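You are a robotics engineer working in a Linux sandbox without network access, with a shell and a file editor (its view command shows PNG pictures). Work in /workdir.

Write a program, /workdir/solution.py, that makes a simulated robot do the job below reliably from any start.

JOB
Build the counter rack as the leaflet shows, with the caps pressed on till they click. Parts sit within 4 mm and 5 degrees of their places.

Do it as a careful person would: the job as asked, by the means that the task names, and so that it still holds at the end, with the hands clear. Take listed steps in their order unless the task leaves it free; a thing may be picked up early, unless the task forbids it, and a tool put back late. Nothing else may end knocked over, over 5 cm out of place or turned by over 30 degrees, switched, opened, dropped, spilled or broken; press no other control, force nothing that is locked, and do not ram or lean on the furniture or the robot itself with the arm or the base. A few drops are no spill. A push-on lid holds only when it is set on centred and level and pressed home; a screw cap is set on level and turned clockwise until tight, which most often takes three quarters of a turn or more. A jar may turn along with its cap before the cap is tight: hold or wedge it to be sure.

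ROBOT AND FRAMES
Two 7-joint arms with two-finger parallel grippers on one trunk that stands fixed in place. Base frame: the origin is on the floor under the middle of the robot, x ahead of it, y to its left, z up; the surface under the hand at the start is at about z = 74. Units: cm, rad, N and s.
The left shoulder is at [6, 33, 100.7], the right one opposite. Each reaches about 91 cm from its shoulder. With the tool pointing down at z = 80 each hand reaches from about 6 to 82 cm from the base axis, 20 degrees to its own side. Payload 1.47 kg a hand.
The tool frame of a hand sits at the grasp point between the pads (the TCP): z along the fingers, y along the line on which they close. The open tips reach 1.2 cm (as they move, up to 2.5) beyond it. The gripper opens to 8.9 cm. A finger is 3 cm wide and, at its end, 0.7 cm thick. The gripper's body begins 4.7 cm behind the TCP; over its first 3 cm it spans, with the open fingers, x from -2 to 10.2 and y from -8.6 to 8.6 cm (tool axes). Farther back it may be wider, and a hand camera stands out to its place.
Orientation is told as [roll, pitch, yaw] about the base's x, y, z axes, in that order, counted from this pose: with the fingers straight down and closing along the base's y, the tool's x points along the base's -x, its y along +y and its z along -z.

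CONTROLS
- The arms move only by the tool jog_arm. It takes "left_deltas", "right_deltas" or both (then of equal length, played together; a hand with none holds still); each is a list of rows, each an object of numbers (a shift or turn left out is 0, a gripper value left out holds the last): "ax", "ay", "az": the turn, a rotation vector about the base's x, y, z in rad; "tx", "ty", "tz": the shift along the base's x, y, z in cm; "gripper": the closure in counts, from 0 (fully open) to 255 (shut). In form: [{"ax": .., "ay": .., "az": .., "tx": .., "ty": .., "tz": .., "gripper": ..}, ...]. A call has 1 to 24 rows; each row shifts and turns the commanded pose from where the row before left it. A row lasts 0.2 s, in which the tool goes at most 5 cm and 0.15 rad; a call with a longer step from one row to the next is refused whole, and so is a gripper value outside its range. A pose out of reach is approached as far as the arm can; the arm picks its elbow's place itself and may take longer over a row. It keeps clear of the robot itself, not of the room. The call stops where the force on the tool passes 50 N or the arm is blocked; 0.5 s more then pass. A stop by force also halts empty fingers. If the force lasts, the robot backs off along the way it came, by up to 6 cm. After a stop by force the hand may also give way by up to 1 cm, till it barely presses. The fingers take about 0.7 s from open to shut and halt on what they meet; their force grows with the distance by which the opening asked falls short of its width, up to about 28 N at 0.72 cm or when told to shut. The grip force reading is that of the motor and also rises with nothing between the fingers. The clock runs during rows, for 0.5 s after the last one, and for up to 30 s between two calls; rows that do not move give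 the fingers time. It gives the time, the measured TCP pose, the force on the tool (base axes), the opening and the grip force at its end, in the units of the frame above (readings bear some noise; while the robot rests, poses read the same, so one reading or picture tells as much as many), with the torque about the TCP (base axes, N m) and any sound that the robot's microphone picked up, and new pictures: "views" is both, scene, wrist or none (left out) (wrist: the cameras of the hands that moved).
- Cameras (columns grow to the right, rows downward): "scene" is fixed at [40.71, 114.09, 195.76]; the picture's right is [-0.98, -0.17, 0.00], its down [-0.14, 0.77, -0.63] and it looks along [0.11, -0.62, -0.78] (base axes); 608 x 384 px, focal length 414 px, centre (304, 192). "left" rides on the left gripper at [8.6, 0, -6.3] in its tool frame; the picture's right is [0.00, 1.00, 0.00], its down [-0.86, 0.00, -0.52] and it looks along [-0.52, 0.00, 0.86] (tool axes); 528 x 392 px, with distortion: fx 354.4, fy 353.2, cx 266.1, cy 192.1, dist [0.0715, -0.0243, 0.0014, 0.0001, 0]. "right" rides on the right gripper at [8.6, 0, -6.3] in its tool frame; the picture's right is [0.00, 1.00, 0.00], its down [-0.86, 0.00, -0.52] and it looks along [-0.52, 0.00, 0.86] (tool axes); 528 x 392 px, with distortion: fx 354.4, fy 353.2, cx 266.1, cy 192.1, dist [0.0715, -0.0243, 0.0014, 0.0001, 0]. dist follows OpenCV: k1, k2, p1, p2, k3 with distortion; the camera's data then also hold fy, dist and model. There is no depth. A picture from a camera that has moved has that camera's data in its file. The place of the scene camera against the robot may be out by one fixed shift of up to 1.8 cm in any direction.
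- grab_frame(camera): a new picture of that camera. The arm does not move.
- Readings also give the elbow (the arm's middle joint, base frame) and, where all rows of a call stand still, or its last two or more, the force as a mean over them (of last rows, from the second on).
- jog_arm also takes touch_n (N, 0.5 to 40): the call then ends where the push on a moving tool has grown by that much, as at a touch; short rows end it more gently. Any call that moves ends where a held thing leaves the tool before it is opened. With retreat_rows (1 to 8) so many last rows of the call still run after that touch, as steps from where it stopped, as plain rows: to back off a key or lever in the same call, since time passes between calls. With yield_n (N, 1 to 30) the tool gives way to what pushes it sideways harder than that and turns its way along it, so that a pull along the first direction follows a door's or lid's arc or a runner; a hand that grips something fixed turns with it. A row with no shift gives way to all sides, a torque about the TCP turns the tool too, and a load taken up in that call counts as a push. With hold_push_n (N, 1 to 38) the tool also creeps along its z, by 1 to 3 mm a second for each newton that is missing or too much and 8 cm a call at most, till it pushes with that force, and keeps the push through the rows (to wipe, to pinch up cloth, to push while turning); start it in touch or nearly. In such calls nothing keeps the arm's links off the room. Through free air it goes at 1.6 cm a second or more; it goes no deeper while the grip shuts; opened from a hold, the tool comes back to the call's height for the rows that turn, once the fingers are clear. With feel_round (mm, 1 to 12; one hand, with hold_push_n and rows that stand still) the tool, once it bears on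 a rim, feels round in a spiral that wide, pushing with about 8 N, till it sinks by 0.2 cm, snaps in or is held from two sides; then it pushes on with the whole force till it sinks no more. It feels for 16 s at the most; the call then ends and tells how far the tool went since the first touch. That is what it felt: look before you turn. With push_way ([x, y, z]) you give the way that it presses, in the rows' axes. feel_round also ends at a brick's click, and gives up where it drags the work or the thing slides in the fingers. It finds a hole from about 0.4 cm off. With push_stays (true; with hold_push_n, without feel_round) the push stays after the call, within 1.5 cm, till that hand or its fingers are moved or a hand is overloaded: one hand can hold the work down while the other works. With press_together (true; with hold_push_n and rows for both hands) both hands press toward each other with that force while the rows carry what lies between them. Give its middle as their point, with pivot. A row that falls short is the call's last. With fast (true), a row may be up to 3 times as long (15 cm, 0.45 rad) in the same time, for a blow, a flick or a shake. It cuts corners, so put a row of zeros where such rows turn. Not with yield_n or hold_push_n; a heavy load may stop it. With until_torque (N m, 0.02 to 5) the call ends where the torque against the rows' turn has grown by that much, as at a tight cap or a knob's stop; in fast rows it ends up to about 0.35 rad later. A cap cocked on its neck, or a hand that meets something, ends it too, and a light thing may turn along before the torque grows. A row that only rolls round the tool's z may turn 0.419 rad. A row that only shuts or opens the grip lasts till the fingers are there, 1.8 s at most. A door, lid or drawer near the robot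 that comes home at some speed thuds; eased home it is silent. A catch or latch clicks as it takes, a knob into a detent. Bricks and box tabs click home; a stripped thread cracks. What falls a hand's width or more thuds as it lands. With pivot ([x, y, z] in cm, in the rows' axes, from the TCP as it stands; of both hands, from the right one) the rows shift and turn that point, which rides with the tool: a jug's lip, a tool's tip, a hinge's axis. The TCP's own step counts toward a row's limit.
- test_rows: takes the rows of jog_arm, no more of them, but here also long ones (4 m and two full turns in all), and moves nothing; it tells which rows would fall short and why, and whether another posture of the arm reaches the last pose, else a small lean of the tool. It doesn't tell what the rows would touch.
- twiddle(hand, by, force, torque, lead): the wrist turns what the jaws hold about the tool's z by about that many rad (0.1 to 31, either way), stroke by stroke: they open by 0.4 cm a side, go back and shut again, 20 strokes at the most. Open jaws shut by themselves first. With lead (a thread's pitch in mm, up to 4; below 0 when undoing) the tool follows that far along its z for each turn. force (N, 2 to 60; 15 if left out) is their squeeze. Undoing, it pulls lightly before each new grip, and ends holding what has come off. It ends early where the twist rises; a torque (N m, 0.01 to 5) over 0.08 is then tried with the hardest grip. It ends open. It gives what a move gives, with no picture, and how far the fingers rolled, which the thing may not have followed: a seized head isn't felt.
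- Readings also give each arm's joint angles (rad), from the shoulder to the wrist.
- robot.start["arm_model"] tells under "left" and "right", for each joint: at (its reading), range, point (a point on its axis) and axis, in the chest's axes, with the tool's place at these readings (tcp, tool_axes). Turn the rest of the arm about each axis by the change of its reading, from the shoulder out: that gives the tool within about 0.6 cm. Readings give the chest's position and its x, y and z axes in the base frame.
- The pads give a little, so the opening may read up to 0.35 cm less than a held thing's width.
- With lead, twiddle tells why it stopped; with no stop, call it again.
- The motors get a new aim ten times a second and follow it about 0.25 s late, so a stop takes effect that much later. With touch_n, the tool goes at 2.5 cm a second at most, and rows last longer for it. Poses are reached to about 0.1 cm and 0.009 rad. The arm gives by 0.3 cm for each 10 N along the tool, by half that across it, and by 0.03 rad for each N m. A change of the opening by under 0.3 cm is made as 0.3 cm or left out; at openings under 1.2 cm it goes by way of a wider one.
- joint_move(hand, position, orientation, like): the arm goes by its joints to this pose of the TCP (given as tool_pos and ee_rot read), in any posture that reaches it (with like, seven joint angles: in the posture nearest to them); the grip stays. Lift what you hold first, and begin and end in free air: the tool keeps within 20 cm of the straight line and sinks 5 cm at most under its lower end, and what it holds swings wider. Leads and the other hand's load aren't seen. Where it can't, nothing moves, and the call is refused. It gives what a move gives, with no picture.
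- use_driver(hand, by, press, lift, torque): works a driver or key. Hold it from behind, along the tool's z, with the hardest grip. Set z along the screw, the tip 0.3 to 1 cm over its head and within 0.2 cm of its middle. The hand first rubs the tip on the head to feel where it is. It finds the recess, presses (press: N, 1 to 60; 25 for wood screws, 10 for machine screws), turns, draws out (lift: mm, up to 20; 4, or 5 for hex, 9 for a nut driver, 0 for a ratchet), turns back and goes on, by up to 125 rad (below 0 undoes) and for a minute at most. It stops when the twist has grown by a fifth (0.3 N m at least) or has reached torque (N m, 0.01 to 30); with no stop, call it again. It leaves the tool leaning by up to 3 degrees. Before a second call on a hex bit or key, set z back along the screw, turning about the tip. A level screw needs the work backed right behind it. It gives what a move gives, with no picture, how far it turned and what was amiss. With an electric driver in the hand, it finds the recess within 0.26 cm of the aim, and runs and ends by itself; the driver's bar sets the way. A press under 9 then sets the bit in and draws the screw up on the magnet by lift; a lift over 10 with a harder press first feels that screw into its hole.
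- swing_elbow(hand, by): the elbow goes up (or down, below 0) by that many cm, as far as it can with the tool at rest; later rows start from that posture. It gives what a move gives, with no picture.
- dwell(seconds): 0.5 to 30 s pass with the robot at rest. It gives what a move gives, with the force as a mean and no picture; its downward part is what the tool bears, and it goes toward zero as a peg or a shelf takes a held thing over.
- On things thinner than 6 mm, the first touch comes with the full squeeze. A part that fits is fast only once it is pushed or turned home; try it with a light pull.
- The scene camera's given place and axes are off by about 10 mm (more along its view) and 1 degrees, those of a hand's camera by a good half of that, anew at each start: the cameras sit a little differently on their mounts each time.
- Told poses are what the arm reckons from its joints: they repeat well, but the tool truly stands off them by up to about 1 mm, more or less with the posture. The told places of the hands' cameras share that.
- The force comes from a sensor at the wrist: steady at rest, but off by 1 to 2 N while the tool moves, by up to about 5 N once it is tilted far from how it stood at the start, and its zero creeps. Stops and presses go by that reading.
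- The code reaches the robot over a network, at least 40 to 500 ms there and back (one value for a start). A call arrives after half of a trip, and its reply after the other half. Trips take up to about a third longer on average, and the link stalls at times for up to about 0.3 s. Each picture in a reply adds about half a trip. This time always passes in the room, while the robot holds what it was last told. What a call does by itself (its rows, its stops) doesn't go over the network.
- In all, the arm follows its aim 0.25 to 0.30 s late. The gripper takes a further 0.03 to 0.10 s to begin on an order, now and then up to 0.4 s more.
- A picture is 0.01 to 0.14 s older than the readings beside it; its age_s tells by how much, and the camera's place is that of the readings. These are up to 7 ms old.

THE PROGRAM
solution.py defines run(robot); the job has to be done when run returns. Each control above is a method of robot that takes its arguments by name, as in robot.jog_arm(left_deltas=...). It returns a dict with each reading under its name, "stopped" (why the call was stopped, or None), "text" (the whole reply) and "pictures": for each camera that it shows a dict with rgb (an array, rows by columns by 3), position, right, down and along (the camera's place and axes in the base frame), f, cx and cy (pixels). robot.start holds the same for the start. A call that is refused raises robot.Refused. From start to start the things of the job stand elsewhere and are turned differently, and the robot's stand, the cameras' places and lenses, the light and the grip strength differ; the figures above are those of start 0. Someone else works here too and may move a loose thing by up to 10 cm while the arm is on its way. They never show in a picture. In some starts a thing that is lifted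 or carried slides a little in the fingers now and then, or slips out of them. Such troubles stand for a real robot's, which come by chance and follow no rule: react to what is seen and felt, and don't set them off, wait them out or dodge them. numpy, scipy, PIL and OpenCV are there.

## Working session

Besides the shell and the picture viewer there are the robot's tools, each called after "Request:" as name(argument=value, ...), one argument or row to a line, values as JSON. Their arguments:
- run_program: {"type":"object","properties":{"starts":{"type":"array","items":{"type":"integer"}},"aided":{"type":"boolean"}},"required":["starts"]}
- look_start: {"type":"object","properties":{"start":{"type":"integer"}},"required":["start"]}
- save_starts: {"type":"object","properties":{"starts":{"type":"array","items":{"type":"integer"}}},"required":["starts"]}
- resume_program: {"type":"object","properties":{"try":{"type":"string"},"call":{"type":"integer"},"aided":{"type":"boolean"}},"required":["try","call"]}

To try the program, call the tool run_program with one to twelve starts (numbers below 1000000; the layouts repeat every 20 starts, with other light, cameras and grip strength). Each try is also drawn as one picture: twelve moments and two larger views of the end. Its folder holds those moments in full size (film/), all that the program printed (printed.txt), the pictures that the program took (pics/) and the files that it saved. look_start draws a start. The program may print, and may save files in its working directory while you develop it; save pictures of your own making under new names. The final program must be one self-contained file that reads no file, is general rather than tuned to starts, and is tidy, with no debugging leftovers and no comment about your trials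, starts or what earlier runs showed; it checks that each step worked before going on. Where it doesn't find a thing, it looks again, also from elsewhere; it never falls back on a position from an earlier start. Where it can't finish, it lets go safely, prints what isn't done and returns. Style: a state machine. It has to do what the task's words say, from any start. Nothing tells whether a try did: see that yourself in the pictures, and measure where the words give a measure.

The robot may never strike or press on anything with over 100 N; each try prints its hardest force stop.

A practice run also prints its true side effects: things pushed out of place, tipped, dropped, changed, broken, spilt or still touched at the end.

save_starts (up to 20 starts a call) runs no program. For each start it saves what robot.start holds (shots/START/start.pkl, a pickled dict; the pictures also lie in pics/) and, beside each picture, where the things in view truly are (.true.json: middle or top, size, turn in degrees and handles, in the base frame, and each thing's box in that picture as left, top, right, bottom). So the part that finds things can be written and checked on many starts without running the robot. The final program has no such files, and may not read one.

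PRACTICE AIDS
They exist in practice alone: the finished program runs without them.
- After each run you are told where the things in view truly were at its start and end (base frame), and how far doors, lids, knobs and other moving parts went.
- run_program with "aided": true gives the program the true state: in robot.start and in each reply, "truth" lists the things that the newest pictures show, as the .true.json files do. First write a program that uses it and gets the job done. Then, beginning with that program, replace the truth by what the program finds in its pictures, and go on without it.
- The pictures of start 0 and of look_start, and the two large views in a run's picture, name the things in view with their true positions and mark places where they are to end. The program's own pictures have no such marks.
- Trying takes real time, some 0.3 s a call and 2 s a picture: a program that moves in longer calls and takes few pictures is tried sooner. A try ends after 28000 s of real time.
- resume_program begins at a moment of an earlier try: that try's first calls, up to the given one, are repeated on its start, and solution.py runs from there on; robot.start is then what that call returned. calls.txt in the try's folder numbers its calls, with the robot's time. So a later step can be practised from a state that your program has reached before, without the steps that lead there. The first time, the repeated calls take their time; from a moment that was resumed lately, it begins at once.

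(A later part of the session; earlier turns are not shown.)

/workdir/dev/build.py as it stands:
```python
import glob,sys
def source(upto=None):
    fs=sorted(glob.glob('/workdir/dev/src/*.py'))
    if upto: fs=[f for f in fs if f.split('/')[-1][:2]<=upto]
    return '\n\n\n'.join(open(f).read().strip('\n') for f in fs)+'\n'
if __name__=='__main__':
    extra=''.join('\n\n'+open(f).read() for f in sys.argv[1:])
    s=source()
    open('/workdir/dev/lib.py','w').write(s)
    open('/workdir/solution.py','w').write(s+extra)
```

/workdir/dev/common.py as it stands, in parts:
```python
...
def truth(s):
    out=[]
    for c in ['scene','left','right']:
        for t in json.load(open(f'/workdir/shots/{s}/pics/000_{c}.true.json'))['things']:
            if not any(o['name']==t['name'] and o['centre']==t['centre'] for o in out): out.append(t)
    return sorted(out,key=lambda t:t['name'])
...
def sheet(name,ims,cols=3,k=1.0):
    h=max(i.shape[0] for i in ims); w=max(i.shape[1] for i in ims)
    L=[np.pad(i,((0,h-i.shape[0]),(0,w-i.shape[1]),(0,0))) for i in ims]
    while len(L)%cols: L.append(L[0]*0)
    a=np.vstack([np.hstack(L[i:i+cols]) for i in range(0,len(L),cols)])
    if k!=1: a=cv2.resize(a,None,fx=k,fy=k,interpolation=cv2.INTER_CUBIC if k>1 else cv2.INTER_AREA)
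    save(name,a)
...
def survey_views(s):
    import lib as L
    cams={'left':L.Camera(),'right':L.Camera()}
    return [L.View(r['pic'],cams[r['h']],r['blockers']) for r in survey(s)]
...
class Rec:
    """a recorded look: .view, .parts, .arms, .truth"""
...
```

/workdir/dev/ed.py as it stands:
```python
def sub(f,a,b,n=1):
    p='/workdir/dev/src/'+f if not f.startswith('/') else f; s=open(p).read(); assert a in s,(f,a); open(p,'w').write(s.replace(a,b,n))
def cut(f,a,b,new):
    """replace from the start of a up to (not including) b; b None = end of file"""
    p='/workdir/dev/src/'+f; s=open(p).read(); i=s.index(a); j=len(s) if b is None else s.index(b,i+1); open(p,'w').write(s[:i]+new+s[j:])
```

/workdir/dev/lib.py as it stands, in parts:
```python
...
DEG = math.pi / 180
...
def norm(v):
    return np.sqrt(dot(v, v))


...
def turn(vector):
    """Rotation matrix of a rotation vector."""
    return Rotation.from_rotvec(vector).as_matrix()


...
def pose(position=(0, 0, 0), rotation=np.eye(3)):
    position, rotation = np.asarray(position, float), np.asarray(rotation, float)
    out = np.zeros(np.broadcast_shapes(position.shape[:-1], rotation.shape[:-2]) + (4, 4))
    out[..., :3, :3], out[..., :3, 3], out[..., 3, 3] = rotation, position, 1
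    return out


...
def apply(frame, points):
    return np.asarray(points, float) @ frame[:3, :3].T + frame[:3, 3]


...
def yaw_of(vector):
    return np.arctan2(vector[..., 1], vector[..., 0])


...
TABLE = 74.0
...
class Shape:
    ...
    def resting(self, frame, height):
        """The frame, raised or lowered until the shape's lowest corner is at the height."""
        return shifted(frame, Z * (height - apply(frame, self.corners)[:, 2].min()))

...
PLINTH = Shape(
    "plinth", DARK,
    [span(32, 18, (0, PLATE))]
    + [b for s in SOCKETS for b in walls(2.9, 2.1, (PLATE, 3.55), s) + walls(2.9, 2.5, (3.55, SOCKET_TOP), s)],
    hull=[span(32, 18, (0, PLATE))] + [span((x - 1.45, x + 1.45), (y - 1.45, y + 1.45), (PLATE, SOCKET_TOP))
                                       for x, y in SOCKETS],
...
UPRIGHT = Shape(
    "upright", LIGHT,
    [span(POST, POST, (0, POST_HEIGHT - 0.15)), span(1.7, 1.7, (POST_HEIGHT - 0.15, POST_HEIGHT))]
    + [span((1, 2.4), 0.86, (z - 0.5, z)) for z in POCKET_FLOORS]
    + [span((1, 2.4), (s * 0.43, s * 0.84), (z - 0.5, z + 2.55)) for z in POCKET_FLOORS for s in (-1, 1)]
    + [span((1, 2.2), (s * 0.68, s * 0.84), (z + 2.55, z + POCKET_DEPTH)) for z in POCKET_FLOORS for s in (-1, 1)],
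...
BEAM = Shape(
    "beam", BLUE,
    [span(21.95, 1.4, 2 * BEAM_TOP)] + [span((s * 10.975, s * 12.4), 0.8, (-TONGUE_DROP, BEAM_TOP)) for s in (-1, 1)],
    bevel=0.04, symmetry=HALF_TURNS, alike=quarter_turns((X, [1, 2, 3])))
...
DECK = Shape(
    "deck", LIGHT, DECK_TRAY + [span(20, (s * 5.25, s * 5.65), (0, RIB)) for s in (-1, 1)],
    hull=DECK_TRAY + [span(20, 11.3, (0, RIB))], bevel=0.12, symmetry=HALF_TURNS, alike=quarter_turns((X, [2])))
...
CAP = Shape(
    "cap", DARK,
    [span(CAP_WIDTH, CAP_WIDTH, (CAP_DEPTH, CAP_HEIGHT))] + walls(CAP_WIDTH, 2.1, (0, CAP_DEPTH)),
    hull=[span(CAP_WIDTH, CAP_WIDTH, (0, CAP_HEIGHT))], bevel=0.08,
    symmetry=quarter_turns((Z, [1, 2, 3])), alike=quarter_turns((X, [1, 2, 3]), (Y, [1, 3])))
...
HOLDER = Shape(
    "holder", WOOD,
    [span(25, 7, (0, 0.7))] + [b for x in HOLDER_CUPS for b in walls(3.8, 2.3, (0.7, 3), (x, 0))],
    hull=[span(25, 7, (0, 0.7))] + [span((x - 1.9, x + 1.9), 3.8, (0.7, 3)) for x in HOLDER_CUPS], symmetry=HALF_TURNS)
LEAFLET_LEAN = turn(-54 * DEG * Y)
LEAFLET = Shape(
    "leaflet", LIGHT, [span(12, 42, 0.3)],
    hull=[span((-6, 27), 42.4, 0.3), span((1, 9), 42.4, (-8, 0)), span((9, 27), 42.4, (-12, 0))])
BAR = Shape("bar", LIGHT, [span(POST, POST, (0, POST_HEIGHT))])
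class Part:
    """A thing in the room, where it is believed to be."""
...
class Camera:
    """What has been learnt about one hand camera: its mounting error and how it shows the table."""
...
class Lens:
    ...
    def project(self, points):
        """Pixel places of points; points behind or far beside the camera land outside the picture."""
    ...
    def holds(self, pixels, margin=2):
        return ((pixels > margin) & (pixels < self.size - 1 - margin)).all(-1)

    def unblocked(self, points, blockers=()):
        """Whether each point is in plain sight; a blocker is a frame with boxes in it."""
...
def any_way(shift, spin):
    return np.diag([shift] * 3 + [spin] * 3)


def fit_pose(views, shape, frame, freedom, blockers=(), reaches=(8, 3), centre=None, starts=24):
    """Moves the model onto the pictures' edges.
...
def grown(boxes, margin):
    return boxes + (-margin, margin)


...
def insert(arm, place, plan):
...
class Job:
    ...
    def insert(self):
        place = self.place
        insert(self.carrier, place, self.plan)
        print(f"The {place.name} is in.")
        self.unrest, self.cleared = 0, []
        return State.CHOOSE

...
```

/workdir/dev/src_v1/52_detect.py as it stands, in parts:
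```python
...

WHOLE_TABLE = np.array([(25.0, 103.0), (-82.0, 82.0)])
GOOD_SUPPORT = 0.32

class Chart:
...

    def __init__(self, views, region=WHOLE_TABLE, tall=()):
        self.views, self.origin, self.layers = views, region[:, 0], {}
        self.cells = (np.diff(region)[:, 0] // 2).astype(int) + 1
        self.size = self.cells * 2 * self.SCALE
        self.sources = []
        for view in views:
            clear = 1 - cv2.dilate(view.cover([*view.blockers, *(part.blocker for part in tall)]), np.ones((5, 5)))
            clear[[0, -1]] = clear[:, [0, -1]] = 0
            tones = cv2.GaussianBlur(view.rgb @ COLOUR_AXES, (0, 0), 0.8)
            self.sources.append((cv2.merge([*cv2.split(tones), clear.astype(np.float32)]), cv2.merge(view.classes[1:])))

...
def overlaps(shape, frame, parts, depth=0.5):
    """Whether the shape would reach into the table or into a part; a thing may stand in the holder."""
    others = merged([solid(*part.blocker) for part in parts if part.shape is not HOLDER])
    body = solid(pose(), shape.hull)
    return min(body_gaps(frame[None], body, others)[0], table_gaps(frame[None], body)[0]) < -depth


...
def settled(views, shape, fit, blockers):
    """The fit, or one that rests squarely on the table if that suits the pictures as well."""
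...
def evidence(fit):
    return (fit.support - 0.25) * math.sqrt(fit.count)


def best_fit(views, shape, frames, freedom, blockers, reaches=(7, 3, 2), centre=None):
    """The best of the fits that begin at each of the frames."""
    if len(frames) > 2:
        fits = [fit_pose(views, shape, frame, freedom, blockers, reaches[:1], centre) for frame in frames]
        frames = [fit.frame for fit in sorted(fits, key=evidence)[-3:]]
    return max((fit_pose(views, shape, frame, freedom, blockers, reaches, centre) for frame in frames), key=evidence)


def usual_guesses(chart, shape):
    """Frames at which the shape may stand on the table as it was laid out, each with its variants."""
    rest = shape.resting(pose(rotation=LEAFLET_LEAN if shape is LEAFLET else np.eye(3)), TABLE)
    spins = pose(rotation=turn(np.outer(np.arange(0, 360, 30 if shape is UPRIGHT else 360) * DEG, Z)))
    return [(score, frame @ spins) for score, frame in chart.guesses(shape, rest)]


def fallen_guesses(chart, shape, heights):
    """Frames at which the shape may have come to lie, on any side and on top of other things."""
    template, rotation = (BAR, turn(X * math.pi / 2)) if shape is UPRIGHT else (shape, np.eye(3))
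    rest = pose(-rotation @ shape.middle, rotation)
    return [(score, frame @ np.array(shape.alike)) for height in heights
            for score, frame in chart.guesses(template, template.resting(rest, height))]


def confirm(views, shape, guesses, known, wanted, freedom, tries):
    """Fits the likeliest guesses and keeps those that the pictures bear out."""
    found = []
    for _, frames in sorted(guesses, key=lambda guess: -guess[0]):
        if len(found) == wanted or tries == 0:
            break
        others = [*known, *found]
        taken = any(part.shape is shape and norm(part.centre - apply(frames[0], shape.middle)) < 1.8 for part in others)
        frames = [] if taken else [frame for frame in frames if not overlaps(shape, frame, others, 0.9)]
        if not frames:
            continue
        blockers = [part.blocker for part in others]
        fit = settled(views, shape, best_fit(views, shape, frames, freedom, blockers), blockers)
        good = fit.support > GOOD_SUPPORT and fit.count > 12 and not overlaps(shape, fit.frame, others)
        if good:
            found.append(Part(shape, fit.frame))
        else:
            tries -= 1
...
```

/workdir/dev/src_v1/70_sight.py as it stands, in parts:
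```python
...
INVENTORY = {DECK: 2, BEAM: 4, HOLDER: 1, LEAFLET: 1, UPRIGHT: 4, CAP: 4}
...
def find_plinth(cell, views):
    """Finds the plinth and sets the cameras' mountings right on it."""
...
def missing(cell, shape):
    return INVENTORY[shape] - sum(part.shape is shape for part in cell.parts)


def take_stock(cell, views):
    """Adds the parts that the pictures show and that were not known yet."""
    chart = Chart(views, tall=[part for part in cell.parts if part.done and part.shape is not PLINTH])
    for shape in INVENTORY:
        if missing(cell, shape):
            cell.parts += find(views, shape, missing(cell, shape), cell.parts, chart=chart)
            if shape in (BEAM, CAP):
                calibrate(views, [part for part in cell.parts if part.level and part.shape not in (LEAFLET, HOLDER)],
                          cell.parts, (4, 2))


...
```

```bash
cd /workdir && python3 - <<'EOF'
import sys; sys.path.insert(0,'/workdir/dev')
from ed import *
cut('52_detect.py','def best_fit(',None,'''def best_fit(views, shape, frames, freedom, blockers, reaches=(7, 3, 2), centre=None):
    """The best of the fits that begin at each of the frames; in doubt, the one from the first frame."""
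    if len(frames) > 3:
        fits = [fit_pose(views, shape, frame, freedom, blockers, reaches[:1], centre) for frame in frames[1:]]
        frames = [frames[0], *(fit.frame for fit in sorted(fits, key=evidence)[-3:])]
    first, *others = (fit_pose(views, shape, frame, freedom, blockers, reaches, centre) for frame in frames)
    return max([first, *(fit for fit in others if evidence(fit) > 1.1 * evidence(first))], key=evidence)


def turned_over(shape, frame):
    """The frame, and those in which the shape lies in the same spot with another side up."""
    bottom = apply(frame, shape.corners)[:, 2].min()
    return [shape.resting(frame @ alike, bottom) for alike in shape.alike]


def usual_guesses(chart, shape):
    """Frames at which the shape may stand on the table as it was laid out, each with its variants."""
    rest = shape.resting(pose(rotation=LEAFLET_LEAN if shape is LEAFLET else np.eye(3)), TABLE)
    spins = pose(rotation=turn(np.outer(np.arange(0, 360, 30 if shape is UPRIGHT else 360) * DEG, Z)))
    return [(score, frame @ spins) for score, frame in chart.guesses(shape, rest)]


def fallen_guesses(chart, shape, heights):
    """Frames at which the shape may have come to lie, on any side and on top of other things."""
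    template, rotation = (BAR, turn(X * math.pi / 2)) if shape is UPRIGHT else (shape, np.eye(3))
    rest = pose(-rotation @ shape.middle, rotation)
    return [(score, turned_over(shape, frame)) for height in heights
            for score, frame in chart.guesses(template, template.resting(rest, height))]


def is_double(views, shape, frame, parts):
    """Whether the pictures show a known part of the same kind where the shape would be."""
    twins = [(part.frame, grown(shape.hull, 0.5)) for part in parts if part.shape is shape]
    axis = np.argmax(np.diff(shape.bounds))
    points = apply(frame, shape.middle + np.outer(np.linspace(-0.4, 0.4, 5), np.diff(shape.bounds)[axis] * np.eye(3)[axis]))
    hits = [~view.unblocked(1.3 * points - 0.3 * view.frame[:3, 3], twins) & view.unblocked(points)
            for view in views if view.holds(view.project(points)).all()]
    return bool(hits) and np.mean(hits) > 0.7


def confirm(views, shape, guesses, known, wanted, freedom, tries):
    """Fits the likeliest guesses and keeps those that the pictures bear out."""
    found = []
    for _, frames in sorted(guesses, key=lambda guess: -guess[0]):
        if len(found) == wanted or tries == 0:
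            break
        others = [*known, *found]
        frames = [frame for frame in frames if not overlaps(shape, frame, others, 0.9)]
        if not frames or is_double(views, shape, frames[0], others):
            continue
        blockers = [part.blocker for part in others]
        fit = settled(views, shape, best_fit(views, shape, frames, freedom, blockers), blockers)
        if GOOD_SUPPORT < fit.support < SURE_SUPPORT and len(shape.alike) > 1:
            fit = settled(views, shape, best_fit(views, shape, turned_over(shape, fit.frame), freedom, blockers), blockers)
        if (fit.support > GOOD_SUPPORT and fit.count > 12
                and not overlaps(shape, fit.frame, others) and not is_double(views, shape, fit.frame, others)):
            found.append(Part(shape, fit.frame))
        else:
            tries -= 1
    return found


def find(chart, shape, wanted, known, hints=(), shelves=()):
    """Up to so many parts of the shape besides the known ones; hints are frames at which one may be."""
    views, found = chart.views, []
    heights = [*TABLE + np.arange(4.0), *shelves]
    searches = [(lambda: [(0, [frame]) for frame in hints], any_way(0.8, 0.08), len(hints)),
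                (lambda: usual_guesses(chart, shape), np.diag([0.6, 0.6, 0.3, 0.004, 0.004, 0.15]), 3),
                (lambda: fallen_guesses(chart, shape, heights), any_way(0.7, 0.08), 8 * (len(shape.alike) > 1))]
    for guesses, freedom, tries in searches:
        if len(found) < wanted and tries:
            found += confirm(views, shape, guesses(), [*known, *found], wanted - len(found), freedom, tries)
    return found
''')
sub('52_detect.py','GOOD_SUPPORT = 0.32','GOOD_SUPPORT, SURE_SUPPORT = 0.32, 0.5')
sub('52_detect.py','''    def __init__(self, views, region=WHOLE_TABLE, tall=()):
        self.views, self.origin, self.layers = views, region[:, 0], {}
        self.cells = (np.diff(region)[:, 0] // 2).astype(int) + 1''','''    def __init__(self, views, tall=()):
        self.views, self.origin, self.layers = views, WHOLE_TABLE[:, 0], {}
        self.cells = (np.diff(WHOLE_TABLE)[:, 0] // 2).astype(int) + 1''')
EOF
python3 dev/build.py
cat > tmp/t9.py <<'EOF'
import sys,time; sys.path.insert(0,'/workdir/dev')
from common import *; from lib import *
import lib
np.set_printoptions(precision=2,suppress=True,linewidth=200)
NAME={'rack upright':UPRIGHT,'rack beam':BEAM,'rack deck':DECK,'upright cap':CAP,'rack plinth':PLINTH,'upright holder':HOLDER}
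class C: pass
def run(V,T,tag):
    t=time.time(); cell=C(); cell.parts=[]; cell.blockers=lambda but:[p.blocker for p in cell.parts if p is not but]
    pl=find_plinth(cell,V); pl.done=True; cell.parts.append(pl); take_stock(cell,V); P=cell.parts
    err={}; 
    for sh in INVENTORY:
        if missing(cell,sh): print('MISSING',sh.name)
    for q in T:
        sh=NAME.get(q['name'])
        if sh is None: continue
        p=min([p for p in P if p.shape is sh],key=lambda p:norm(p.centre-q['centre']))
        e=apply(p.frame,sh.bounds.mean(1))-q['centre']
        per=360/len(sh.symmetry); ey=(yaw_of(p.frame[:3,0])/DEG-q['yaw']-90*(sh is HOLDER)+per/2)%per-per/2 if q['tilt']<3 else 0
        f=fit_pose(V,sh,p.frame,any_way(.01,.001),cell.blockers(p),(2,))
        err.setdefault(sh.name[:3],[]).append((norm(e),abs(ey)+abs(math.acos(min(1,p.frame[2,2]))/DEG-q['tilt']),-f.support))
    print(tag,'%.0fs'%(time.time()-t),' '.join(f"{k} {np.max(v,0)[0]:.2f}/{np.max(v,0)[1]:.0f}/{-np.max(v,0)[2]:.2f}" for k,v in err.items()),flush=True)
if __name__=='__main__':
  for s in sys.argv[1:]:
    if 'start' in s:
        import glob,os
        ns=sorted(int(os.path.basename(f)[:-4]) for f in glob.glob(f'/workdir/runs/{s}/rec/*.pkl'))[:12]; cams={'left':Camera(),'right':Camera()}
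        run([Rec(s,n,cams).view for n in ns],truth(int(s.split('start')[1])%20),s)
    else: run(survey_views(int(s)),truth(int(s)),s)
EOF
python3 - <<'EOF'
import sys; sys.path.insert(0,'/workdir/dev')
from ed import *
sub('70_sight.py','find(views, shape, missing(cell, shape), cell.parts, chart=chart)','find(chart, shape, missing(cell, shape), cell.parts)')
EOF
python3 dev/build.py; ls runs/00[67]*/rec.pkl | tr '\n' ' '
export OMP_NUM_THREADS=1 OPENBLAS_NUM_THREADS=1
python3 tmp/t9.py 008_start0 008_start9 008_start12 008_start2 1 3 4 > tmp/o1 2>&1 & python3 tmp/t9.py 5 6 7 8 14 17 18 19 > tmp/o2 2>&1; wait; cat tmp/o1 tmp/o2
```

```text
runs/006_start0/rec.pkl runs/006_start1/rec.pkl runs/006_start14/rec.pkl runs/006_start2/rec.pkl runs/007_start10/rec.pkl runs/007_start13/rec.pkl runs/007_start15/rec.pkl runs/007_start16/rec.pkl runs/007_start17/rec.pkl runs/007_start18/rec.pkl runs/007_start19/rec.pkl runs/007_start3/rec.pkl runs/007_start4/rec.pkl runs/007_start5/rec.pkl runs/007_start8/rec.pkl runs/007_start9/rec.pkl MISSING upright
008_start0 23s bea 0.19/0/0.68 dec 0.27/0/0.60 pli 0.04/0/0.52 upr 44.90/141/0.54 cap 0.17/0/0.80
008_start9 15s bea 0.19/0/0.67 dec 0.25/0/0.60 pli 0.09/0/0.54 upr 0.19/1/0.64 cap 0.16/1/0.78
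008_start12 13s bea 0.05/0/0.68 dec 0.17/0/0.62 upr 0.29/2/0.63 cap 0.08/1/0.76 hol 0.27/0/0.44
008_start2 17s bea 0.17/1/0.55 dec 0.27/0/0.58 pli 0.20/0/0.55 upr 0.32/1/0.68 cap 0.32/1/0.71
1 17s bea 0.25/1/0.68 dec 0.33/0/0.64 upr 1.46/1/0.70 cap 0.22/1/0.83
3 16s bea 0.21/0/0.75 dec 0.24/0/0.67 pli 0.11/0/0.58 upr 0.16/1/0.67 cap 0.21/1/0.86
4 15s bea 0.28/0/0.72 dec 0.25/0/0.62 pli 0.20/0/0.56 upr 0.17/1/0.61 cap 0.19/1/0.78
5 18s bea 0.24/0/0.72 dec 0.33/0/0.59 upr 0.32/1/0.61 cap 0.17/1/0.80
Traceback (most recent call last):
  File "/workdir/tmp/t9.py", line 28, in <module>
    else: run(survey_views(int(s)),truth(int(s)),s)
              ~~~~~~~~~~~~^^^^^^^^
  File "/workdir/dev/common.py", line 71, in survey_views
    return [L.View(r['pic'],cams[r['h']],r['blockers']) for r in survey(s)]
                                                                 ~~~~~~^^^
  File "/workdir/dev/common.py", line 67, in survey
    return pickle.load(open(sorted(glob.glob(f'/workdir/runs/00[678]_start{s}/rec.pkl'))[-1],'rb'))
                            ~~~~~~~~~~~~~~~~~~~~~~~~~~~~~~~~~~~~~~~~~~~~~~~~~~~~~~~~~~~~^^^^
IndexError: list index out of range
```

```bash
cd /workdir && export OMP_NUM_THREADS=1 OPENBLAS_NUM_THREADS=1
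python3 tmp/t9.py 0 8 10 13 14 > tmp/o1 2>&1 & python3 tmp/t9.py 15 16 17 18 19 > tmp/o2 2>&1; wait; cat tmp/o1 tmp/o2
python3 - <<'EOF'
import sys; sys.path.insert(0,'/workdir/dev')
from common import *
for s in (0,1): print([(t['centre'],t['yaw'],t['tilt']) for t in truth(s) if t['name']=='rack upright'])
EOF
```

```text
0 17s bea 0.21/0/0.67 dec 0.29/0/0.60 pli 0.06/0/0.52 upr 0.15/1/0.55 cap 0.19/0/0.80
8 17s bea 0.20/1/0.71 dec 0.25/1/0.61 pli 0.15/0/0.54 upr 0.17/1/0.64 cap 0.16/0/0.64 hol 0.23/0/0.43
10 14s bea 0.11/0/0.68 dec 0.19/0/0.57 pli 0.10/0/0.54 upr 0.22/1/0.65 cap 0.20/1/0.78 hol 0.20/0/0.45
13 15s bea 0.18/0/0.63 dec 0.17/0/0.57 upr 0.21/1/0.47 cap 0.12/0/0.60 hol 0.25/0/0.43
14 18s bea 0.32/0/0.68 dec 0.32/0/0.66 pli 0.28/0/0.56 upr 0.37/1/0.60 cap 0.24/0/0.79
15 17s bea 0.21/1/0.67 dec 0.25/0/0.59 pli 0.19/0/0.50 upr 0.19/1/0.53 cap 0.15/1/0.66
16 16s bea 0.16/1/0.69 dec 0.19/0/0.66 pli 0.10/0/0.58 upr 0.32/1/0.63 cap 0.17/1/0.81 hol 0.23/0/0.49
17 19s bea 0.18/1/0.72 dec 0.17/0/0.62 pli 0.17/0/0.54 upr 0.25/1/0.65 cap 0.20/1/0.78
18 14s bea 0.08/0/0.62 dec 0.18/0/0.47 upr 0.24/1/0.59 cap 0.12/0/0.70
19 17s bea 0.11/0/0.63 dec 0.22/0/0.49 pli 0.15/0/0.48 upr 0.25/1/0.66 cap 0.20/0/0.67
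[([61.4, 42.8, 84.7], 154.0, 0), ([41.8, 12.4, 84.7], -64.0, 0), ([63.7, 67.8, 75.7], 78.0, 90), ([90.3, 8.5, 84.7], -64.0, 0)]
[([74.8, 52.6, 84.7], -8.0, 0), ([83.5, 16.2, 84.7], 126.0, 0), ([73.5, 29.2, 77.8], -178.0, 90), ([65.0, 53.3, 84.7], -45.0, 0)]
```

```bash
cd /workdir && export OMP_NUM_THREADS=1 OPENBLAS_NUM_THREADS=1; cat > tmp/t20.py <<'EOF'
import sys,time; sys.path.insert(0,'/workdir/dev'); sys.path.insert(0,'/workdir/tmp')
from common import *; from lib import *
import lib,glob,os,t9
o=lib.best_fit
def bf(views,shape,frames,*a,**k):
    r=o(views,shape,frames,*a,**k)
    if shape is UPRIGHT: print('  fit',len(frames),apply(frames[0],shape.middle),'->',apply(r.frame,shape.middle),r.frame[:3,2],r.frame[:3,0],'%.2f %d'%r[1:3])
    return r
lib.best_fit=bf
s='008_start0'; ns=sorted(int(os.path.basename(f)[:-4]) for f in glob.glob(f'/workdir/runs/{s}/rec/*.pkl'))[:12]; cams={'left':Camera(),'right':Camera()}
V=[Rec(s,n,cams).view for n in ns]; t9.run(V,truth(0),s)
sheet('a',[v.rgb.astype(np.uint8) for v in V[3:6]],3)
t9.run(survey_views(1),truth(1),1)
EOF
python3 tmp/t20.py
```

```text
  fit 12 [41.17 12.83 84.75] -> [41.38 13.03 84.82] [-0.  0.  1.] [ 0.41 -0.91  0.  ] 0.62 375
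  fit 12 [61.5  42.5  84.75] -> [62.   42.54 84.74] [-0. -0.  1.] [-0.91  0.42 -0.  ] 0.64 652
  fit 12 [ 26.17 -45.5   84.75] -> [ 25.58 -45.76  85.02] [ 0. -0.  1.] [-0.8 -0.6  0. ] 0.06 97
  fit 12 [ 25.83 -41.17  84.75] -> [ 24.85 -40.83  84.34] [0. 0. 1.] [-0.89 -0.45  0.  ] 0.06 131
  fit 12 [ 27.17 -39.5   84.75] -> [ 27.4  -39.86  84.25] [-0. -0.  1.] [-0.83 -0.56 -0.  ] 0.07 161
  fit 8 [63.5  67.83 75.  ] -> [63.64 67.92 75.03] [-0.28  0.96  0.01] [-0.01 -0.02  1.  ] 0.53 195
  fit 2 [70.17 25.83 76.4 ] -> [69.91 26.04 76.02] [1.   0.01 0.  ] [ 0.   0.1 -1. ] 0.33 418
  fit 2 [ 52.5 -48.5  76.4] -> [ 52.37 -48.08  76.14] [ 0.96 -0.28  0.  ] [ 0.07  0.23 -0.97] 0.30 261
  fit 8 [69.83 25.83 76.  ] -> [69.78 26.03 76.  ] [-1.   -0.01 -0.  ] [ 0.    0.09 -1.  ] 0.33 449
  fit 8 [69.78 26.03 76.  ] -> [69.76 26.16 76.08] [-1.   -0.01 -0.  ] [ 0.    0.22 -0.98] 0.36 408
  fit 8 [69.83 38.5  76.  ] -> [69.83 38.36 75.98] [ 1.    0.01 -0.  ] [ 0.   -0.03  1.  ] 0.26 705
  fit 8 [ 55.83 -36.17  76.  ] -> [ 55.89 -36.39  75.87] [ 0.96 -0.28  0.  ] [-0.01 -0.05 -1.  ] 0.30 368
  fit 2 [70.17 38.83 76.4 ] -> [69.69 38.33 75.93] [-1.   -0.01 -0.  ] [ 0.   -0.08 -1.  ] 0.33 446
  fit 8 [69.69 38.33 75.93] -> [69.73 38.36 75.89] [-1.   -0.01 -0.  ] [ 0.   -0.08 -1.  ] 0.30 528
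  fit 8 [ 52.5  -48.17  76.  ] -> [ 52.4  -48.09  76.12] [ 0.96 -0.28 -0.  ] [ 0.07  0.24 -0.97] 0.31 260
  fit 2 [ 56.17 -36.5   76.4 ] -> [ 55.9  -36.38  75.87] [ 0.96 -0.28  0.  ] [-0.01 -0.04 -1.  ] 0.31 351
MISSING upright
008_start0 22s bea 0.19/0/0.68 dec 0.27/0/0.60 pli 0.04/0/0.52 upr 44.90/141/0.54 cap 0.17/0/0.80
  fit 12 [73.83 52.5  84.75] -> [74.2  52.75 84.71] [ 0. -0.  1.] [ 0.99 -0.16 -0.  ] 0.72 368
  fit 12 [64.5  53.5  84.75] -> [64.54 53.82 84.72] [-0. -0.  1.] [ 0.7  -0.71 -0.  ] 0.72 384
  fit 12 [83.83 15.83 84.75] -> [83.95 15.5  84.74] [-0. -0.  1.] [-0.6  0.8 -0. ] 0.72 794
  fit 12 [39.83 69.83 84.75] -> [39.79 70.47 84.73] [ 0. -0.  1.] [-0.52 -0.85 -0.  ] 0.06 39
  fit 12 [102.83   9.17  84.75] -> [103.23   9.27  84.9 ] [ 0. -0.  1.] [ 0.75 -0.66 -0.  ] 0.03 300
  fit 12 [42.17 71.83 84.75] -> [41.7  71.83 84.73] [-0.  0.  1.] [ 0.43  0.9  -0.  ] 0.03 60
  fit 8 [ 65.5 -56.5  76. ] -> [ 65.27 -56.35  76.34] [ 0.9   0.44 -0.  ] [ 0.37 -0.76 -0.54] 0.26 371
  fit 8 [74.17 29.17 78.  ] -> [74.26 29.1  77.74] [ 0.03 -1.    0.  ] [ 1.    0.03 -0.01] 0.70 932
1 18s bea 0.25/1/0.68 dec 0.33/0/0.64 upr 1.46/1/0.70 cap 0.22/1/0.83
```

View /workdir/tmp/a.png

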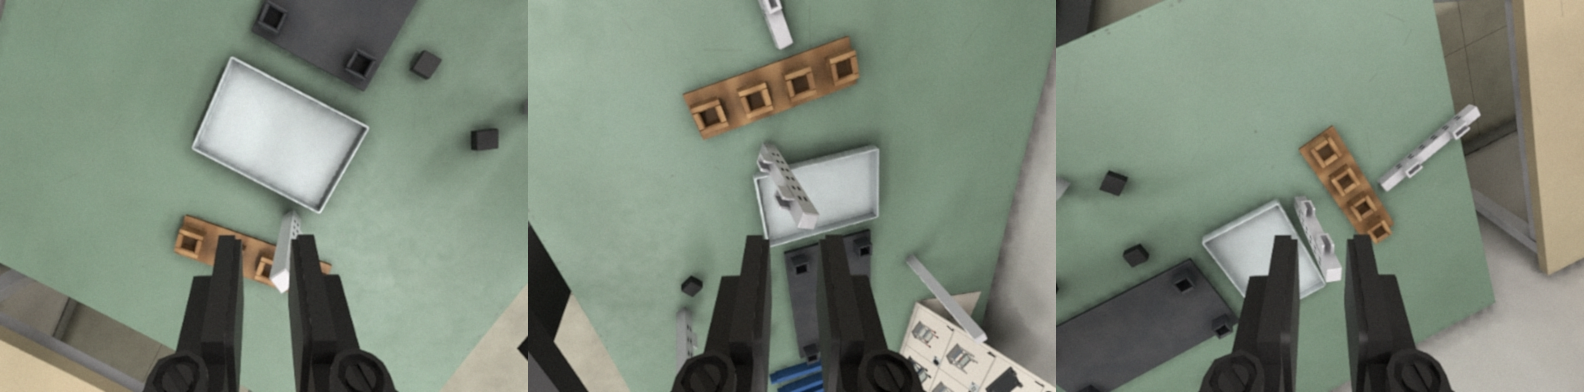

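```bash
cd /workdir && export OMP_NUM_THREADS=1 OPENBLAS_NUM_THREADS=1; python3 - <<'EOF'
import sys; sys.path.insert(0,'/workdir/dev')
from ed import *
sub('52_detect.py','''centre=None):
    """The best of the fits that begin at each of the frames; in doubt, the one from the first frame."""''','''centre=None, trust=1.0):
    """The best of the fits that begin at each of the frames; the first one's evidence counts trust times."""''')
sub('52_detect.py','> 1.1 * evidence(first)','> trust * evidence(first)')
sub('52_detect.py','''            fit = settled(views, shape, best_fit(views, shape, turned_over(shape, fit.frame), freedom, blockers), blockers)
        if (fit.support > GOOD_SUPPORT and''','''            fit = best_fit(views, shape, turned_over(shape, fit.frame), freedom, blockers, trust=1.1)
            fit = settled(views, shape, fit, blockers)
        if (fit.support > (GOOD_SUPPORT if shape in (HOLDER, LEAFLET) else NEW_SUPPORT) and''')
sub('52_detect.py','GOOD_SUPPORT, SURE_SUPPORT = 0.32, 0.5','GOOD_SUPPORT, NEW_SUPPORT, SURE_SUPPORT = 0.32, 0.4, 0.5')
sub('52_detect.py',''' and fit.count > 12
                and not overlaps(shape, fit.frame, others) and''',''' and fit.count > 12
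                and not overlaps(shape, fit.frame, others) and''')
EOF
python3 dev/build.py; cat > tmp/t21.py <<'EOF'
import sys,time; sys.path.insert(0,'/workdir/dev')
from common import *; from lib import *
np.set_printoptions(precision=2,suppress=True,linewidth=200)
class C: pass
for s in map(int,sys.argv[1:]):
    V=survey_views(s); cell=C(); cell.parts=[]; cell.blockers=lambda but:[p.blocker for p in cell.parts if p is not but]
    pl=find_plinth(cell,V); pl.done=True; cell.parts.append(pl); take_stock(cell,V); out=[]
    for sh in (UPRIGHT,BEAM,CAP,DECK):
        R=[]
        for p in cell.parts:
            if p.shape is sh:
                e=np.array([evidence(fit_pose(V,sh,f,any_way(.3,.03),cell.blockers(p),(5,3,2))) for f in turned_over(sh,p.frame)])
                R.append('%.2f:%d%s'%(e[1:].max()/e[0],1+e[1:].argmax(),'L' if abs(p.frame[2,2])<.5 else ''))
        out.append(sh.name+' '+' '.join(R))
    print(s,' | '.join(out),flush=True)
EOF
python3 tmp/t21.py 0 1 2 5 8 > tmp/o1 2>&1 & python3 tmp/t21.py 14 15 17 13 19 > tmp/o2 2>&1; wait; cat tmp/o1 tmp/o2
```

```text
0 upright 0.43:2 0.61:2 0.62:2 0.73:2L | beam 0.93:2 0.93:2 0.94:2 0.95:2 | cap 0.79:2 0.75:2 0.80:2 0.77:2 | deck 0.74:1 0.78:1
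1 upright 0.48:2 0.69:2 0.80:4 0.94:2L | beam 0.94:2 0.94:2 0.93:2 0.95:2 | cap 0.74:2 0.76:2 0.77:2 0.80:2 | deck 0.60:1 0.74:1
2 upright 0.76:4 0.57:2 0.56:2 0.75:2L | beam 0.94:2 0.93:2 0.94:2 0.95:2 | cap 0.78:2 0.73:2 0.83:2 0.79:2 | deck 0.63:1 0.64:1
5 upright 0.74:4 0.65:2 0.67:2 0.64:2L | beam 0.94:2 0.94:2 0.93:2 0.93:2 | cap 0.75:2 0.79:2 0.81:2 0.77:2 | deck 0.74:1 0.74:1
8 upright 0.61:2 0.61:2 0.81:4 0.61:2 | beam 0.94:2 0.92:2 0.91:2 0.93:2 | cap 0.65:3 0.69:2 0.80:2 0.78:2 | deck 0.68:1 0.66:1
14 upright 0.80:4 0.56:2 0.55:2 0.52:4L | beam 0.92:2 0.93:2 0.94:2 0.94:2 | cap 0.82:2 0.75:2 0.80:2 0.75:2 | deck 0.72:1 0.69:1
15 upright 0.39:4 0.66:2 0.68:2L 0.77:2L | beam 0.93:2 0.92:2 0.91:2 0.92:2 | cap 0.76:2 0.77:2 0.76:2 0.78:2 | deck 0.64:1 0.66:1
17 upright 0.83:4 0.44:2 0.73:2L | beam 0.92:2 0.95:2 0.92:2 0.95:2 | cap 0.73:2 0.79:2 0.72:2 0.82:2 | deck 0.73:1 0.71:1
13 upright 0.36:2 0.86:4 0.52:2 0.67:2 | beam 0.92:2 0.91:2 0.93:2 0.94:2 | cap 0.74:2 0.64:2 0.70:2 0.77:2 | deck 0.67:1 0.60:1
19 upright 0.75:4 0.60:2 0.58:2 0.63:2 | beam 0.93:2 0.93:2 0.95:2 0.94:2 | cap 0.74:2 0.68:2 0.67:2 0.81:2 | deck 0.88:1 0.71:1
```

```bash
cd /workdir && export OMP_NUM_THREADS=1 OPENBLAS_NUM_THREADS=1; python3 - <<'EOF'
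import sys; sys.path.insert(0,'/workdir/dev')
from ed import *
cut('52_detect.py','''        fit = settled(views, shape, best_fit(views, shape, frames, freedom, blockers), blockers)''','''            found.append(Part(shape, fit.frame))''','''        fit = best_fit(views, shape, frames, freedom, blockers)
        if fit.support > 0.8 * GOOD_SUPPORT:
            fit = best_fit(views, shape, turned_over(shape, fit.frame), freedom, blockers, (5, 3, 2), trust=1.02)
            fit = settled(views, shape, fit, blockers)
        if (fit.support > (GOOD_SUPPORT if shape in (HOLDER, LEAFLET) else NEW_SUPPORT) and fit.count > 12
                and not overlaps(shape, fit.frame, others) and not is_double(views, shape, fit.frame, others)):
''')
sub('52_detect.py','GOOD_SUPPORT, NEW_SUPPORT, SURE_SUPPORT = 0.32, 0.4, 0.5','GOOD_SUPPORT, NEW_SUPPORT = 0.32, 0.4')
EOF
python3 dev/build.py; cat > tmp/t20.py <<'EOF'
import sys,time; sys.path.insert(0,'/workdir/dev'); sys.path.insert(0,'/workdir/tmp')
from common import *; from lib import *
import lib,glob,os,t9
o=lib.best_fit
def bf(views,shape,frames,*a,**k):
    r=o(views,shape,frames,*a,**k)
    if shape is UPRIGHT: print('  fit',len(frames),apply(frames[0],shape.middle),'->',apply(r.frame,shape.middle),r.frame[:3,2],r.frame[:3,0],'%.2f %d'%r[1:3])
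    return r
lib.best_fit=bf
u=lib.usual_guesses
def ug(c,sh):
    g=u(c,sh)
    if sh is UPRIGHT: print([(round(float(s),2),f[0][:2,3].round()) for s,f in sorted(g,key=lambda g:-g[0])[:12]])
    return g
lib.usual_guesses=ug
t9.run(survey_views(17),truth(17),17); print([(t['centre'],t['yaw'],t['tilt']) for t in truth(17) if t['name']=='rack upright'])
s='008_start0'; ns=sorted(int(os.path.basename(f)[:-4]) for f in glob.glob(f'/workdir/runs/{s}/rec/*.pkl'))[:12]; cams={'left':Camera(),'right':Camera()}
V=[Rec(s,n,cams).view for n in ns]; lib.best_fit=o; t9.run(V,truth(0),s)
EOF
python3 tmp/t20.py
```

```text
[(0.87, array([46., 34.])), (0.76, array([73., 46.])), (0.73, array([84., 32.])), (0.69, array([ 27., -46.])), (0.68, array([27., 46.])), (0.68, array([27., 45.])), (0.68, array([104., -54.])), (0.66, array([103., -53.])), (0.65, array([104., -39.])), (0.65, array([103., -50.])), (0.64, array([103., -44.])), (0.64, array([103., -42.]))]
  fit 12 [46.5  33.83 84.75] -> [46.62 33.7  84.92] [-0. -0.  1.] [-0.92 -0.39 -0.  ] 0.60 454
  fit 8 [46.62 33.7  84.92] -> [46.62 33.7  84.91] [-0.   -0.01  1.  ] [-0.92 -0.39 -0.01] 0.60 454
  fit 12 [72.83 45.83 84.75] -> [73.   46.1  84.85] [ 0.   -0.01  1.  ] [0.73 0.68 0.  ] 0.42 503
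  fit 8 [73.   46.1  84.85] -> [73.03 46.1  84.83] [ 0.   -0.01  1.  ] [0.73 0.69 0.01] 0.42 494
  fit 12 [84.5  32.5  84.75] -> [84.96 33.03 84.84] [-0.   -0.01  1.  ] [0.96 0.29 0.  ] 0.47 599
  fit 8 [84.96 33.03 84.84] -> [84.96 33.03 84.83] [-0.   -0.01  1.  ] [0.96 0.29 0.  ] 0.47 600
  fit 12 [ 27.17 -45.83  84.75] -> [ 27.03 -45.97  84.49] [0. 0. 1.] [-0.46 -0.89  0.  ] 0.06 87
  fit 12 [27.17 46.5  84.75] -> [27.19 46.74 84.79] [-0. -0.  1.] [-0.9  -0.44 -0.  ] 0.08 39
  fit 8 [60.17 54.17 75.  ] -> [60.37 54.43 75.18] [-0.04  1.    0.02] [1.   0.04 0.  ] 0.52 492
  fit 8 [60.37 54.43 75.18] -> [60.34 54.42 75.21] [-0.04  1.    0.02] [ 1.    0.04 -0.03] 0.51 489
  fit 8 [ 62.5 -60.5  76. ] -> [ 62.17 -60.39  76.14] [-1.    0.02  0.  ] [-0.   -0.01 -1.  ] 0.33 132
  fit 8 [ 62.17 -60.39  76.14] -> [ 62.17 -60.38  76.14] [-1.    0.02  0.  ] [-0. -0. -1.] 0.32 136
  fit 8 [71.5 14.5 76. ] -> [71.2  14.74 75.99] [-1.   -0.03  0.  ] [-0.01  0.18 -0.98] 0.28 593
  fit 8 [71.2  14.74 75.99] -> [71.3  14.75 75.99] [1.   0.03 0.  ] [-0.    0.18 -0.98] 0.30 590
  fit 2 [71.83 14.5  76.4 ] -> [71.23 14.74 75.95] [-1.   -0.03 -0.  ] [-0.    0.15 -0.99] 0.30 509
  fit 8 [71.23 14.74 75.95] -> [71.2  14.7  75.94] [-1.   -0.03 -0.  ] [-0.    0.13 -0.99] 0.29 576
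  fit 8 [ 62.17 -60.17  77.  ] -> [ 62.27 -60.67  78.4 ] [-1.    0.02 -0.02] [ 0.02 -0.05 -1.  ] 0.29 201
  fit 8 [ 62.27 -60.67  78.4 ] -> [ 62.27 -60.67  78.41] [-1.    0.02 -0.02] [ 0.02 -0.05 -1.  ] 0.29 201
  fit 2 [ 62.83 -60.5   76.4 ] -> [ 62.17 -60.38  76.15] [-1.    0.02  0.  ] [-0. -0. -1.] 0.33 131
  fit 8 [ 62.17 -60.38  76.15] -> [ 62.17 -60.38  76.14] [-1.    0.02  0.  ] [-0. -0. -1.] 0.32 136
  fit 8 [70.83 26.83 76.  ] -> [70.92 26.86 76.04] [ 1.    0.04 -0.  ] [-0.04  0.97 -0.24] 0.21 852
  fit 2 [71.5  27.17 76.4 ] -> [70.82 26.89 75.98] [-1.   -0.03 -0.  ] [ 0.01 -0.17 -0.99] 0.27 565
  fit 8 [70.82 26.89 75.98] -> [70.89 26.81 76.08] [1.   0.03 0.01] [ 0.01 -0.26 -0.97] 0.27 588
  fit 8 [ 62.5  -48.17  76.  ] -> [ 62.41 -48.29  76.01] [-1.    0.02  0.  ] [-0.   -0.15 -0.99] 0.34 252
  fit 8 [ 62.41 -48.29  76.01] -> [ 62.41 -48.35  76.08] [-1.    0.02  0.  ] [-0.01 -0.23 -0.97] 0.35 240
MISSING upright
17 35s bea 0.20/1/0.72 dec 0.19/0/0.62 pli 0.18/0/0.54 upr 17.84/27/0.61 cap 0.22/1/0.78
[([73.5, 46.2, 84.7], 44.0, 0), ([46.1, 33.2, 84.7], -158.0, 0), ([61.2, 54.0, 75.0], 2.0, 90), ([85.6, 32.9, 84.7], 17.0, 0)]
[(0.86, array([41., 13.])), (0.81, array([62., 42.])), (0.73, array([ 26., -46.])), (0.68, array([104., -35.])), (0.66, array([104., -23.])), (0.66, array([103., -36.])), (0.65, array([102., -33.])), (0.65, array([103., -22.])), (0.64, array([ 26., -41.])), (0.64, array([103., -11.])), (0.63, array([ 27., -40.])), (0.63, array([104., -20.]))]
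MISSING upright
008_start0 35s bea 0.19/0/0.68 dec 0.27/0/0.60 pli 0.04/0/0.52 upr 44.90/141/0.54 cap 0.17/0/0.80
```

```bash
cd /workdir && export OMP_NUM_THREADS=1 OPENBLAS_NUM_THREADS=1; python3 - <<'EOF'
import sys; sys.path.insert(0,'/workdir/dev')
from ed import *
cut('52_detect.py','def confirm(',None,'''def examine(views, shape, frames, freedom, others):
    """The best fit from these frames; one that does not agree with the other parts has no support."""
    blockers = [part.blocker for part in others]
    fit = fit_pose(views, shape, frames[0], freedom, blockers, (7,))
    if fit.support > 0.5 * GOOD_SUPPORT:
        fit = best_fit(views, shape, frames, freedom, blockers)
    if fit.support > 0.8 * GOOD_SUPPORT:
        fit = best_fit(views, shape, turned_over(shape, fit.frame), freedom, blockers, (5, 3, 2), trust=1.02)
        fit = settled(views, shape, fit, blockers)
        if fit.count < 12 or overlaps(shape, fit.frame, others) or is_double(views, shape, fit.frame, others):
            return fit._replace(support=0.8 * GOOD_SUPPORT)
    return fit


def confirm(views, shape, guesses, known, freedom, least):
    """Fits the likeliest guesses and yields the parts that the pictures bear out, till too many have failed."""
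    others, patience = list(known), 2.0
    for _, frames in sorted(guesses, key=lambda guess: -guess[0]):
        frames = [frame for frame in frames if not overlaps(shape, frame, others, 0.9)]
        if frames and not is_double(views, shape, frames[0], others):
            fit = examine(views, shape, frames, freedom, others)
            if fit.support > least:
                others.append(Part(shape, fit.frame))
                yield others[-1]
            elif (patience := patience - 0.04 - fit.support) < 0:
                return


def find(chart, shape, wanted, known, hints=(), shelves=()):
    """Up to so many parts of the shape besides the known ones; hints are frames at which one may be."""
    found = []

    def search(guesses, freedom, least):
        found.extend(itertools.islice(confirm(chart.views, shape, guesses, [*known, *found], freedom, least), wanted - len(found)))

    search([(0, [frame]) for frame in hints], any_way(0.8, 0.08), NEW_SUPPORT)
    if len(found) < wanted:
        search(usual_guesses(chart, shape), np.diag([0.6, 0.6, 0.3, 0.004, 0.004, 0.15]), GOOD_SUPPORT)
    if len(found) < wanted and len(shape.alike) > 1:
        search(fallen_guesses(chart, shape, [*TABLE + np.arange(4.0), *shelves]), any_way(0.7, 0.08), NEW_SUPPORT)
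    return found
''')
sub('52_detect.py','[(25.0, 103.0), (-82.0, 82.0)]','[(26.0, 100.0), (-82.0, 82.0)]')
EOF
python3 dev/build.py
python3 tmp/t9.py 008_start0 008_start9 008_start12 008_start2 1 3 4 5 2 > tmp/o1 2>&1 & python3 tmp/t9.py 17 0 8 10 13 14 15 16 18 19 > tmp/o2 2>&1; wait; cat tmp/o1 tmp/o2
```

```text
008_start0 26s bea 0.20/0/0.68 dec 0.27/0/0.60 pli 0.05/0/0.52 upr 0.14/2/0.54 cap 0.17/0/0.80
008_start9 23s bea 0.19/0/0.67 dec 0.25/0/0.60 pli 0.10/0/0.54 upr 0.19/1/0.64 cap 0.16/1/0.78
008_start12 22s bea 0.05/0/0.68 dec 0.18/0/0.62 upr 0.29/2/0.63 cap 0.08/1/0.76 hol 0.27/0/0.44
008_start2 26s bea 0.17/1/0.55 dec 0.27/0/0.58 pli 0.20/0/0.55 upr 0.32/1/0.68 cap 0.32/1/0.71
1 20s bea 0.25/1/0.68 dec 0.33/0/0.64 upr 17.93/90/0.72 cap 0.22/1/0.83
3 21s bea 0.21/0/0.75 dec 0.24/0/0.67 pli 0.11/0/0.58 upr 0.16/1/0.67 cap 0.21/1/0.86
4 22s bea 0.28/0/0.72 dec 0.25/0/0.62 pli 0.20/0/0.56 upr 0.17/1/0.61 cap 0.19/1/0.78
5 21s bea 0.24/0/0.72 dec 0.33/0/0.59 upr 0.32/1/0.62 cap 0.17/1/0.80
2 24s bea 0.15/0/0.57 dec 0.27/0/0.61 pli 0.19/0/0.56 upr 0.31/0/0.67 cap 0.33/1/0.70
17 28s bea 0.18/1/0.72 dec 0.17/0/0.62 pli 0.17/0/0.54 upr 0.24/1/0.65 cap 0.20/1/0.78
0 28s bea 0.21/0/0.67 dec 0.29/0/0.60 pli 0.06/0/0.52 upr 0.15/1/0.55 cap 0.19/0/0.80
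8 25s bea 0.20/1/0.71 dec 0.25/1/0.61 pli 0.15/0/0.54 upr 0.17/1/0.64 cap 0.16/0/0.64 hol 0.23/0/0.43
10 24s bea 0.11/0/0.68 dec 0.19/0/0.57 pli 0.10/0/0.54 upr 0.22/1/0.65 cap 0.20/1/0.78 hol 0.20/0/0.45
13 19s bea 0.18/0/0.63 dec 0.17/0/0.57 upr 0.21/1/0.47 cap 0.12/0/0.59 hol 0.14/0/0.43
14 21s bea 0.32/0/0.68 dec 0.32/0/0.66 pli 0.28/0/0.56 upr 18.48/91/0.64 cap 0.24/0/0.79
15 24s bea 0.21/0/0.67 dec 0.25/0/0.59 pli 0.19/0/0.50 upr 27.29/90/0.52 cap 0.15/1/0.66
16 19s bea 0.16/1/0.69 dec 0.19/0/0.66 pli 0.10/0/0.58 upr 0.32/1/0.63 cap 0.17/1/0.81 hol 0.23/0/0.49
18 20s bea 0.08/0/0.62 dec 0.18/0/0.47 upr 0.24/1/0.59 cap 0.12/0/0.70
19 20s bea 0.10/0/0.63 dec 0.22/0/0.49 pli 0.15/0/0.48 upr 0.25/1/0.66 cap 0.20/0/0.67
```

```bash
cd /workdir && export OMP_NUM_THREADS=1 OPENBLAS_NUM_THREADS=1; cat > tmp/t20.py <<'EOF'
import sys,time; sys.path.insert(0,'/workdir/dev'); sys.path.insert(0,'/workdir/tmp')
from common import *; from lib import *
import lib,glob,os,t9
o=lib.examine
def bf(views,shape,frames,*a,**k):
    r=o(views,shape,frames,*a,**k)
    if shape is UPRIGHT and r.support>.2: print('  fit',len(frames),apply(frames[0],shape.middle),'->',apply(r.frame,shape.middle),r.frame[:3,2],r.frame[:3,0],'%.2f %d'%r[1:3])
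    return r
lib.examine=bf
for s in map(int,sys.argv[1:]):
    t9.run(survey_views(s),truth(s),s); print([(t['centre'],t['yaw'],t['tilt']) for t in truth(s) if t['name']=='rack upright'])
EOF
python3 tmp/t20.py 1 > tmp/o1 & python3 tmp/t20.py 15 > tmp/o2; wait; cat tmp/o1 tmp/o2
```

```text
  fit 12 [73.83 52.5  84.75] -> [74.19 52.74 84.75] [-0.  0.  1.] [ 0.99 -0.16  0.  ] 0.72 367
  fit 12 [64.5  53.5  84.75] -> [64.54 53.82 84.75] [-0. -0.  1.] [ 0.7  -0.71 -0.  ] 0.71 383
  fit 12 [83.83 15.83 84.75] -> [83.94 15.49 84.75] [-0.  0.  1.] [-0.6  0.8 -0. ] 0.72 795
  fit 12 [79.17 73.5  84.75] -> [79.45 74.2  85.13] [0. 0. 1.] [ 0.9   0.43 -0.  ] 0.21 37
  fit 12 [ 33.5  -70.17  84.75] -> [ 33.87 -71.28  84.75] [-0.  0. -1.] [-0.12  0.99  0.  ] 0.35 50
1 22s bea 0.25/1/0.68 dec 0.33/0/0.64 upr 17.93/90/0.72 cap 0.22/1/0.83
[([74.8, 52.6, 84.7], -8.0, 0), ([83.5, 16.2, 84.7], 126.0, 0), ([73.5, 29.2, 77.8], -178.0, 90), ([65.0, 53.3, 84.7], -45.0, 0)]
  fit 12 [37.83 11.5  84.75] -> [38.   11.63 84.75] [ 0. -0.  1.] [0.41 0.91 0.  ] 0.51 241
  fit 12 [69.83 52.17 84.75] -> [70.54 52.11 84.75] [-0. -0.  1.] [ 0.16 -0.99  0.  ] 0.68 581
  fit 7 [ 99.83 -60.17  84.75] -> [100.62 -58.95  84.85] [0. 0. 1.] [-0.96 -0.28  0.  ] 0.24 52
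  fit 12 [ 35.83 -70.17  84.75] -> [ 35.37 -68.31  84.75] [-0. -0. -1.] [-0.02 -1.    0.  ] 0.30 58
  fit 12 [ 35.17 -67.17  84.75] -> [ 35.15 -67.3   84.75] [-0. -0.  1.] [-0.01 -1.    0.  ] 0.34 49
  fit 5 [ 96.17 -59.5   84.75] -> [ 96.2  -57.71  84.52] [-0.  0.  1.] [ 0.92 -0.39  0.  ] 0.22 32
  fit 8 [55.83 55.17 75.  ] -> [55.88 55.39 75.  ] [-0.14  0.99  0.  ] [ 0. -0.  1.] 0.58 401
15 24s bea 0.21/0/0.67 dec 0.25/0/0.59 pli 0.19/0/0.50 upr 27.29/90/0.52 cap 0.15/1/0.66
[([38.2, 12.4, 84.7], 66.0, 0), ([78.2, 27.1, 75.0], 4.0, 90), ([55.8, 55.4, 75.7], 92.0, 90), ([70.5, 51.4, 84.7], -80.0, 0)]
```

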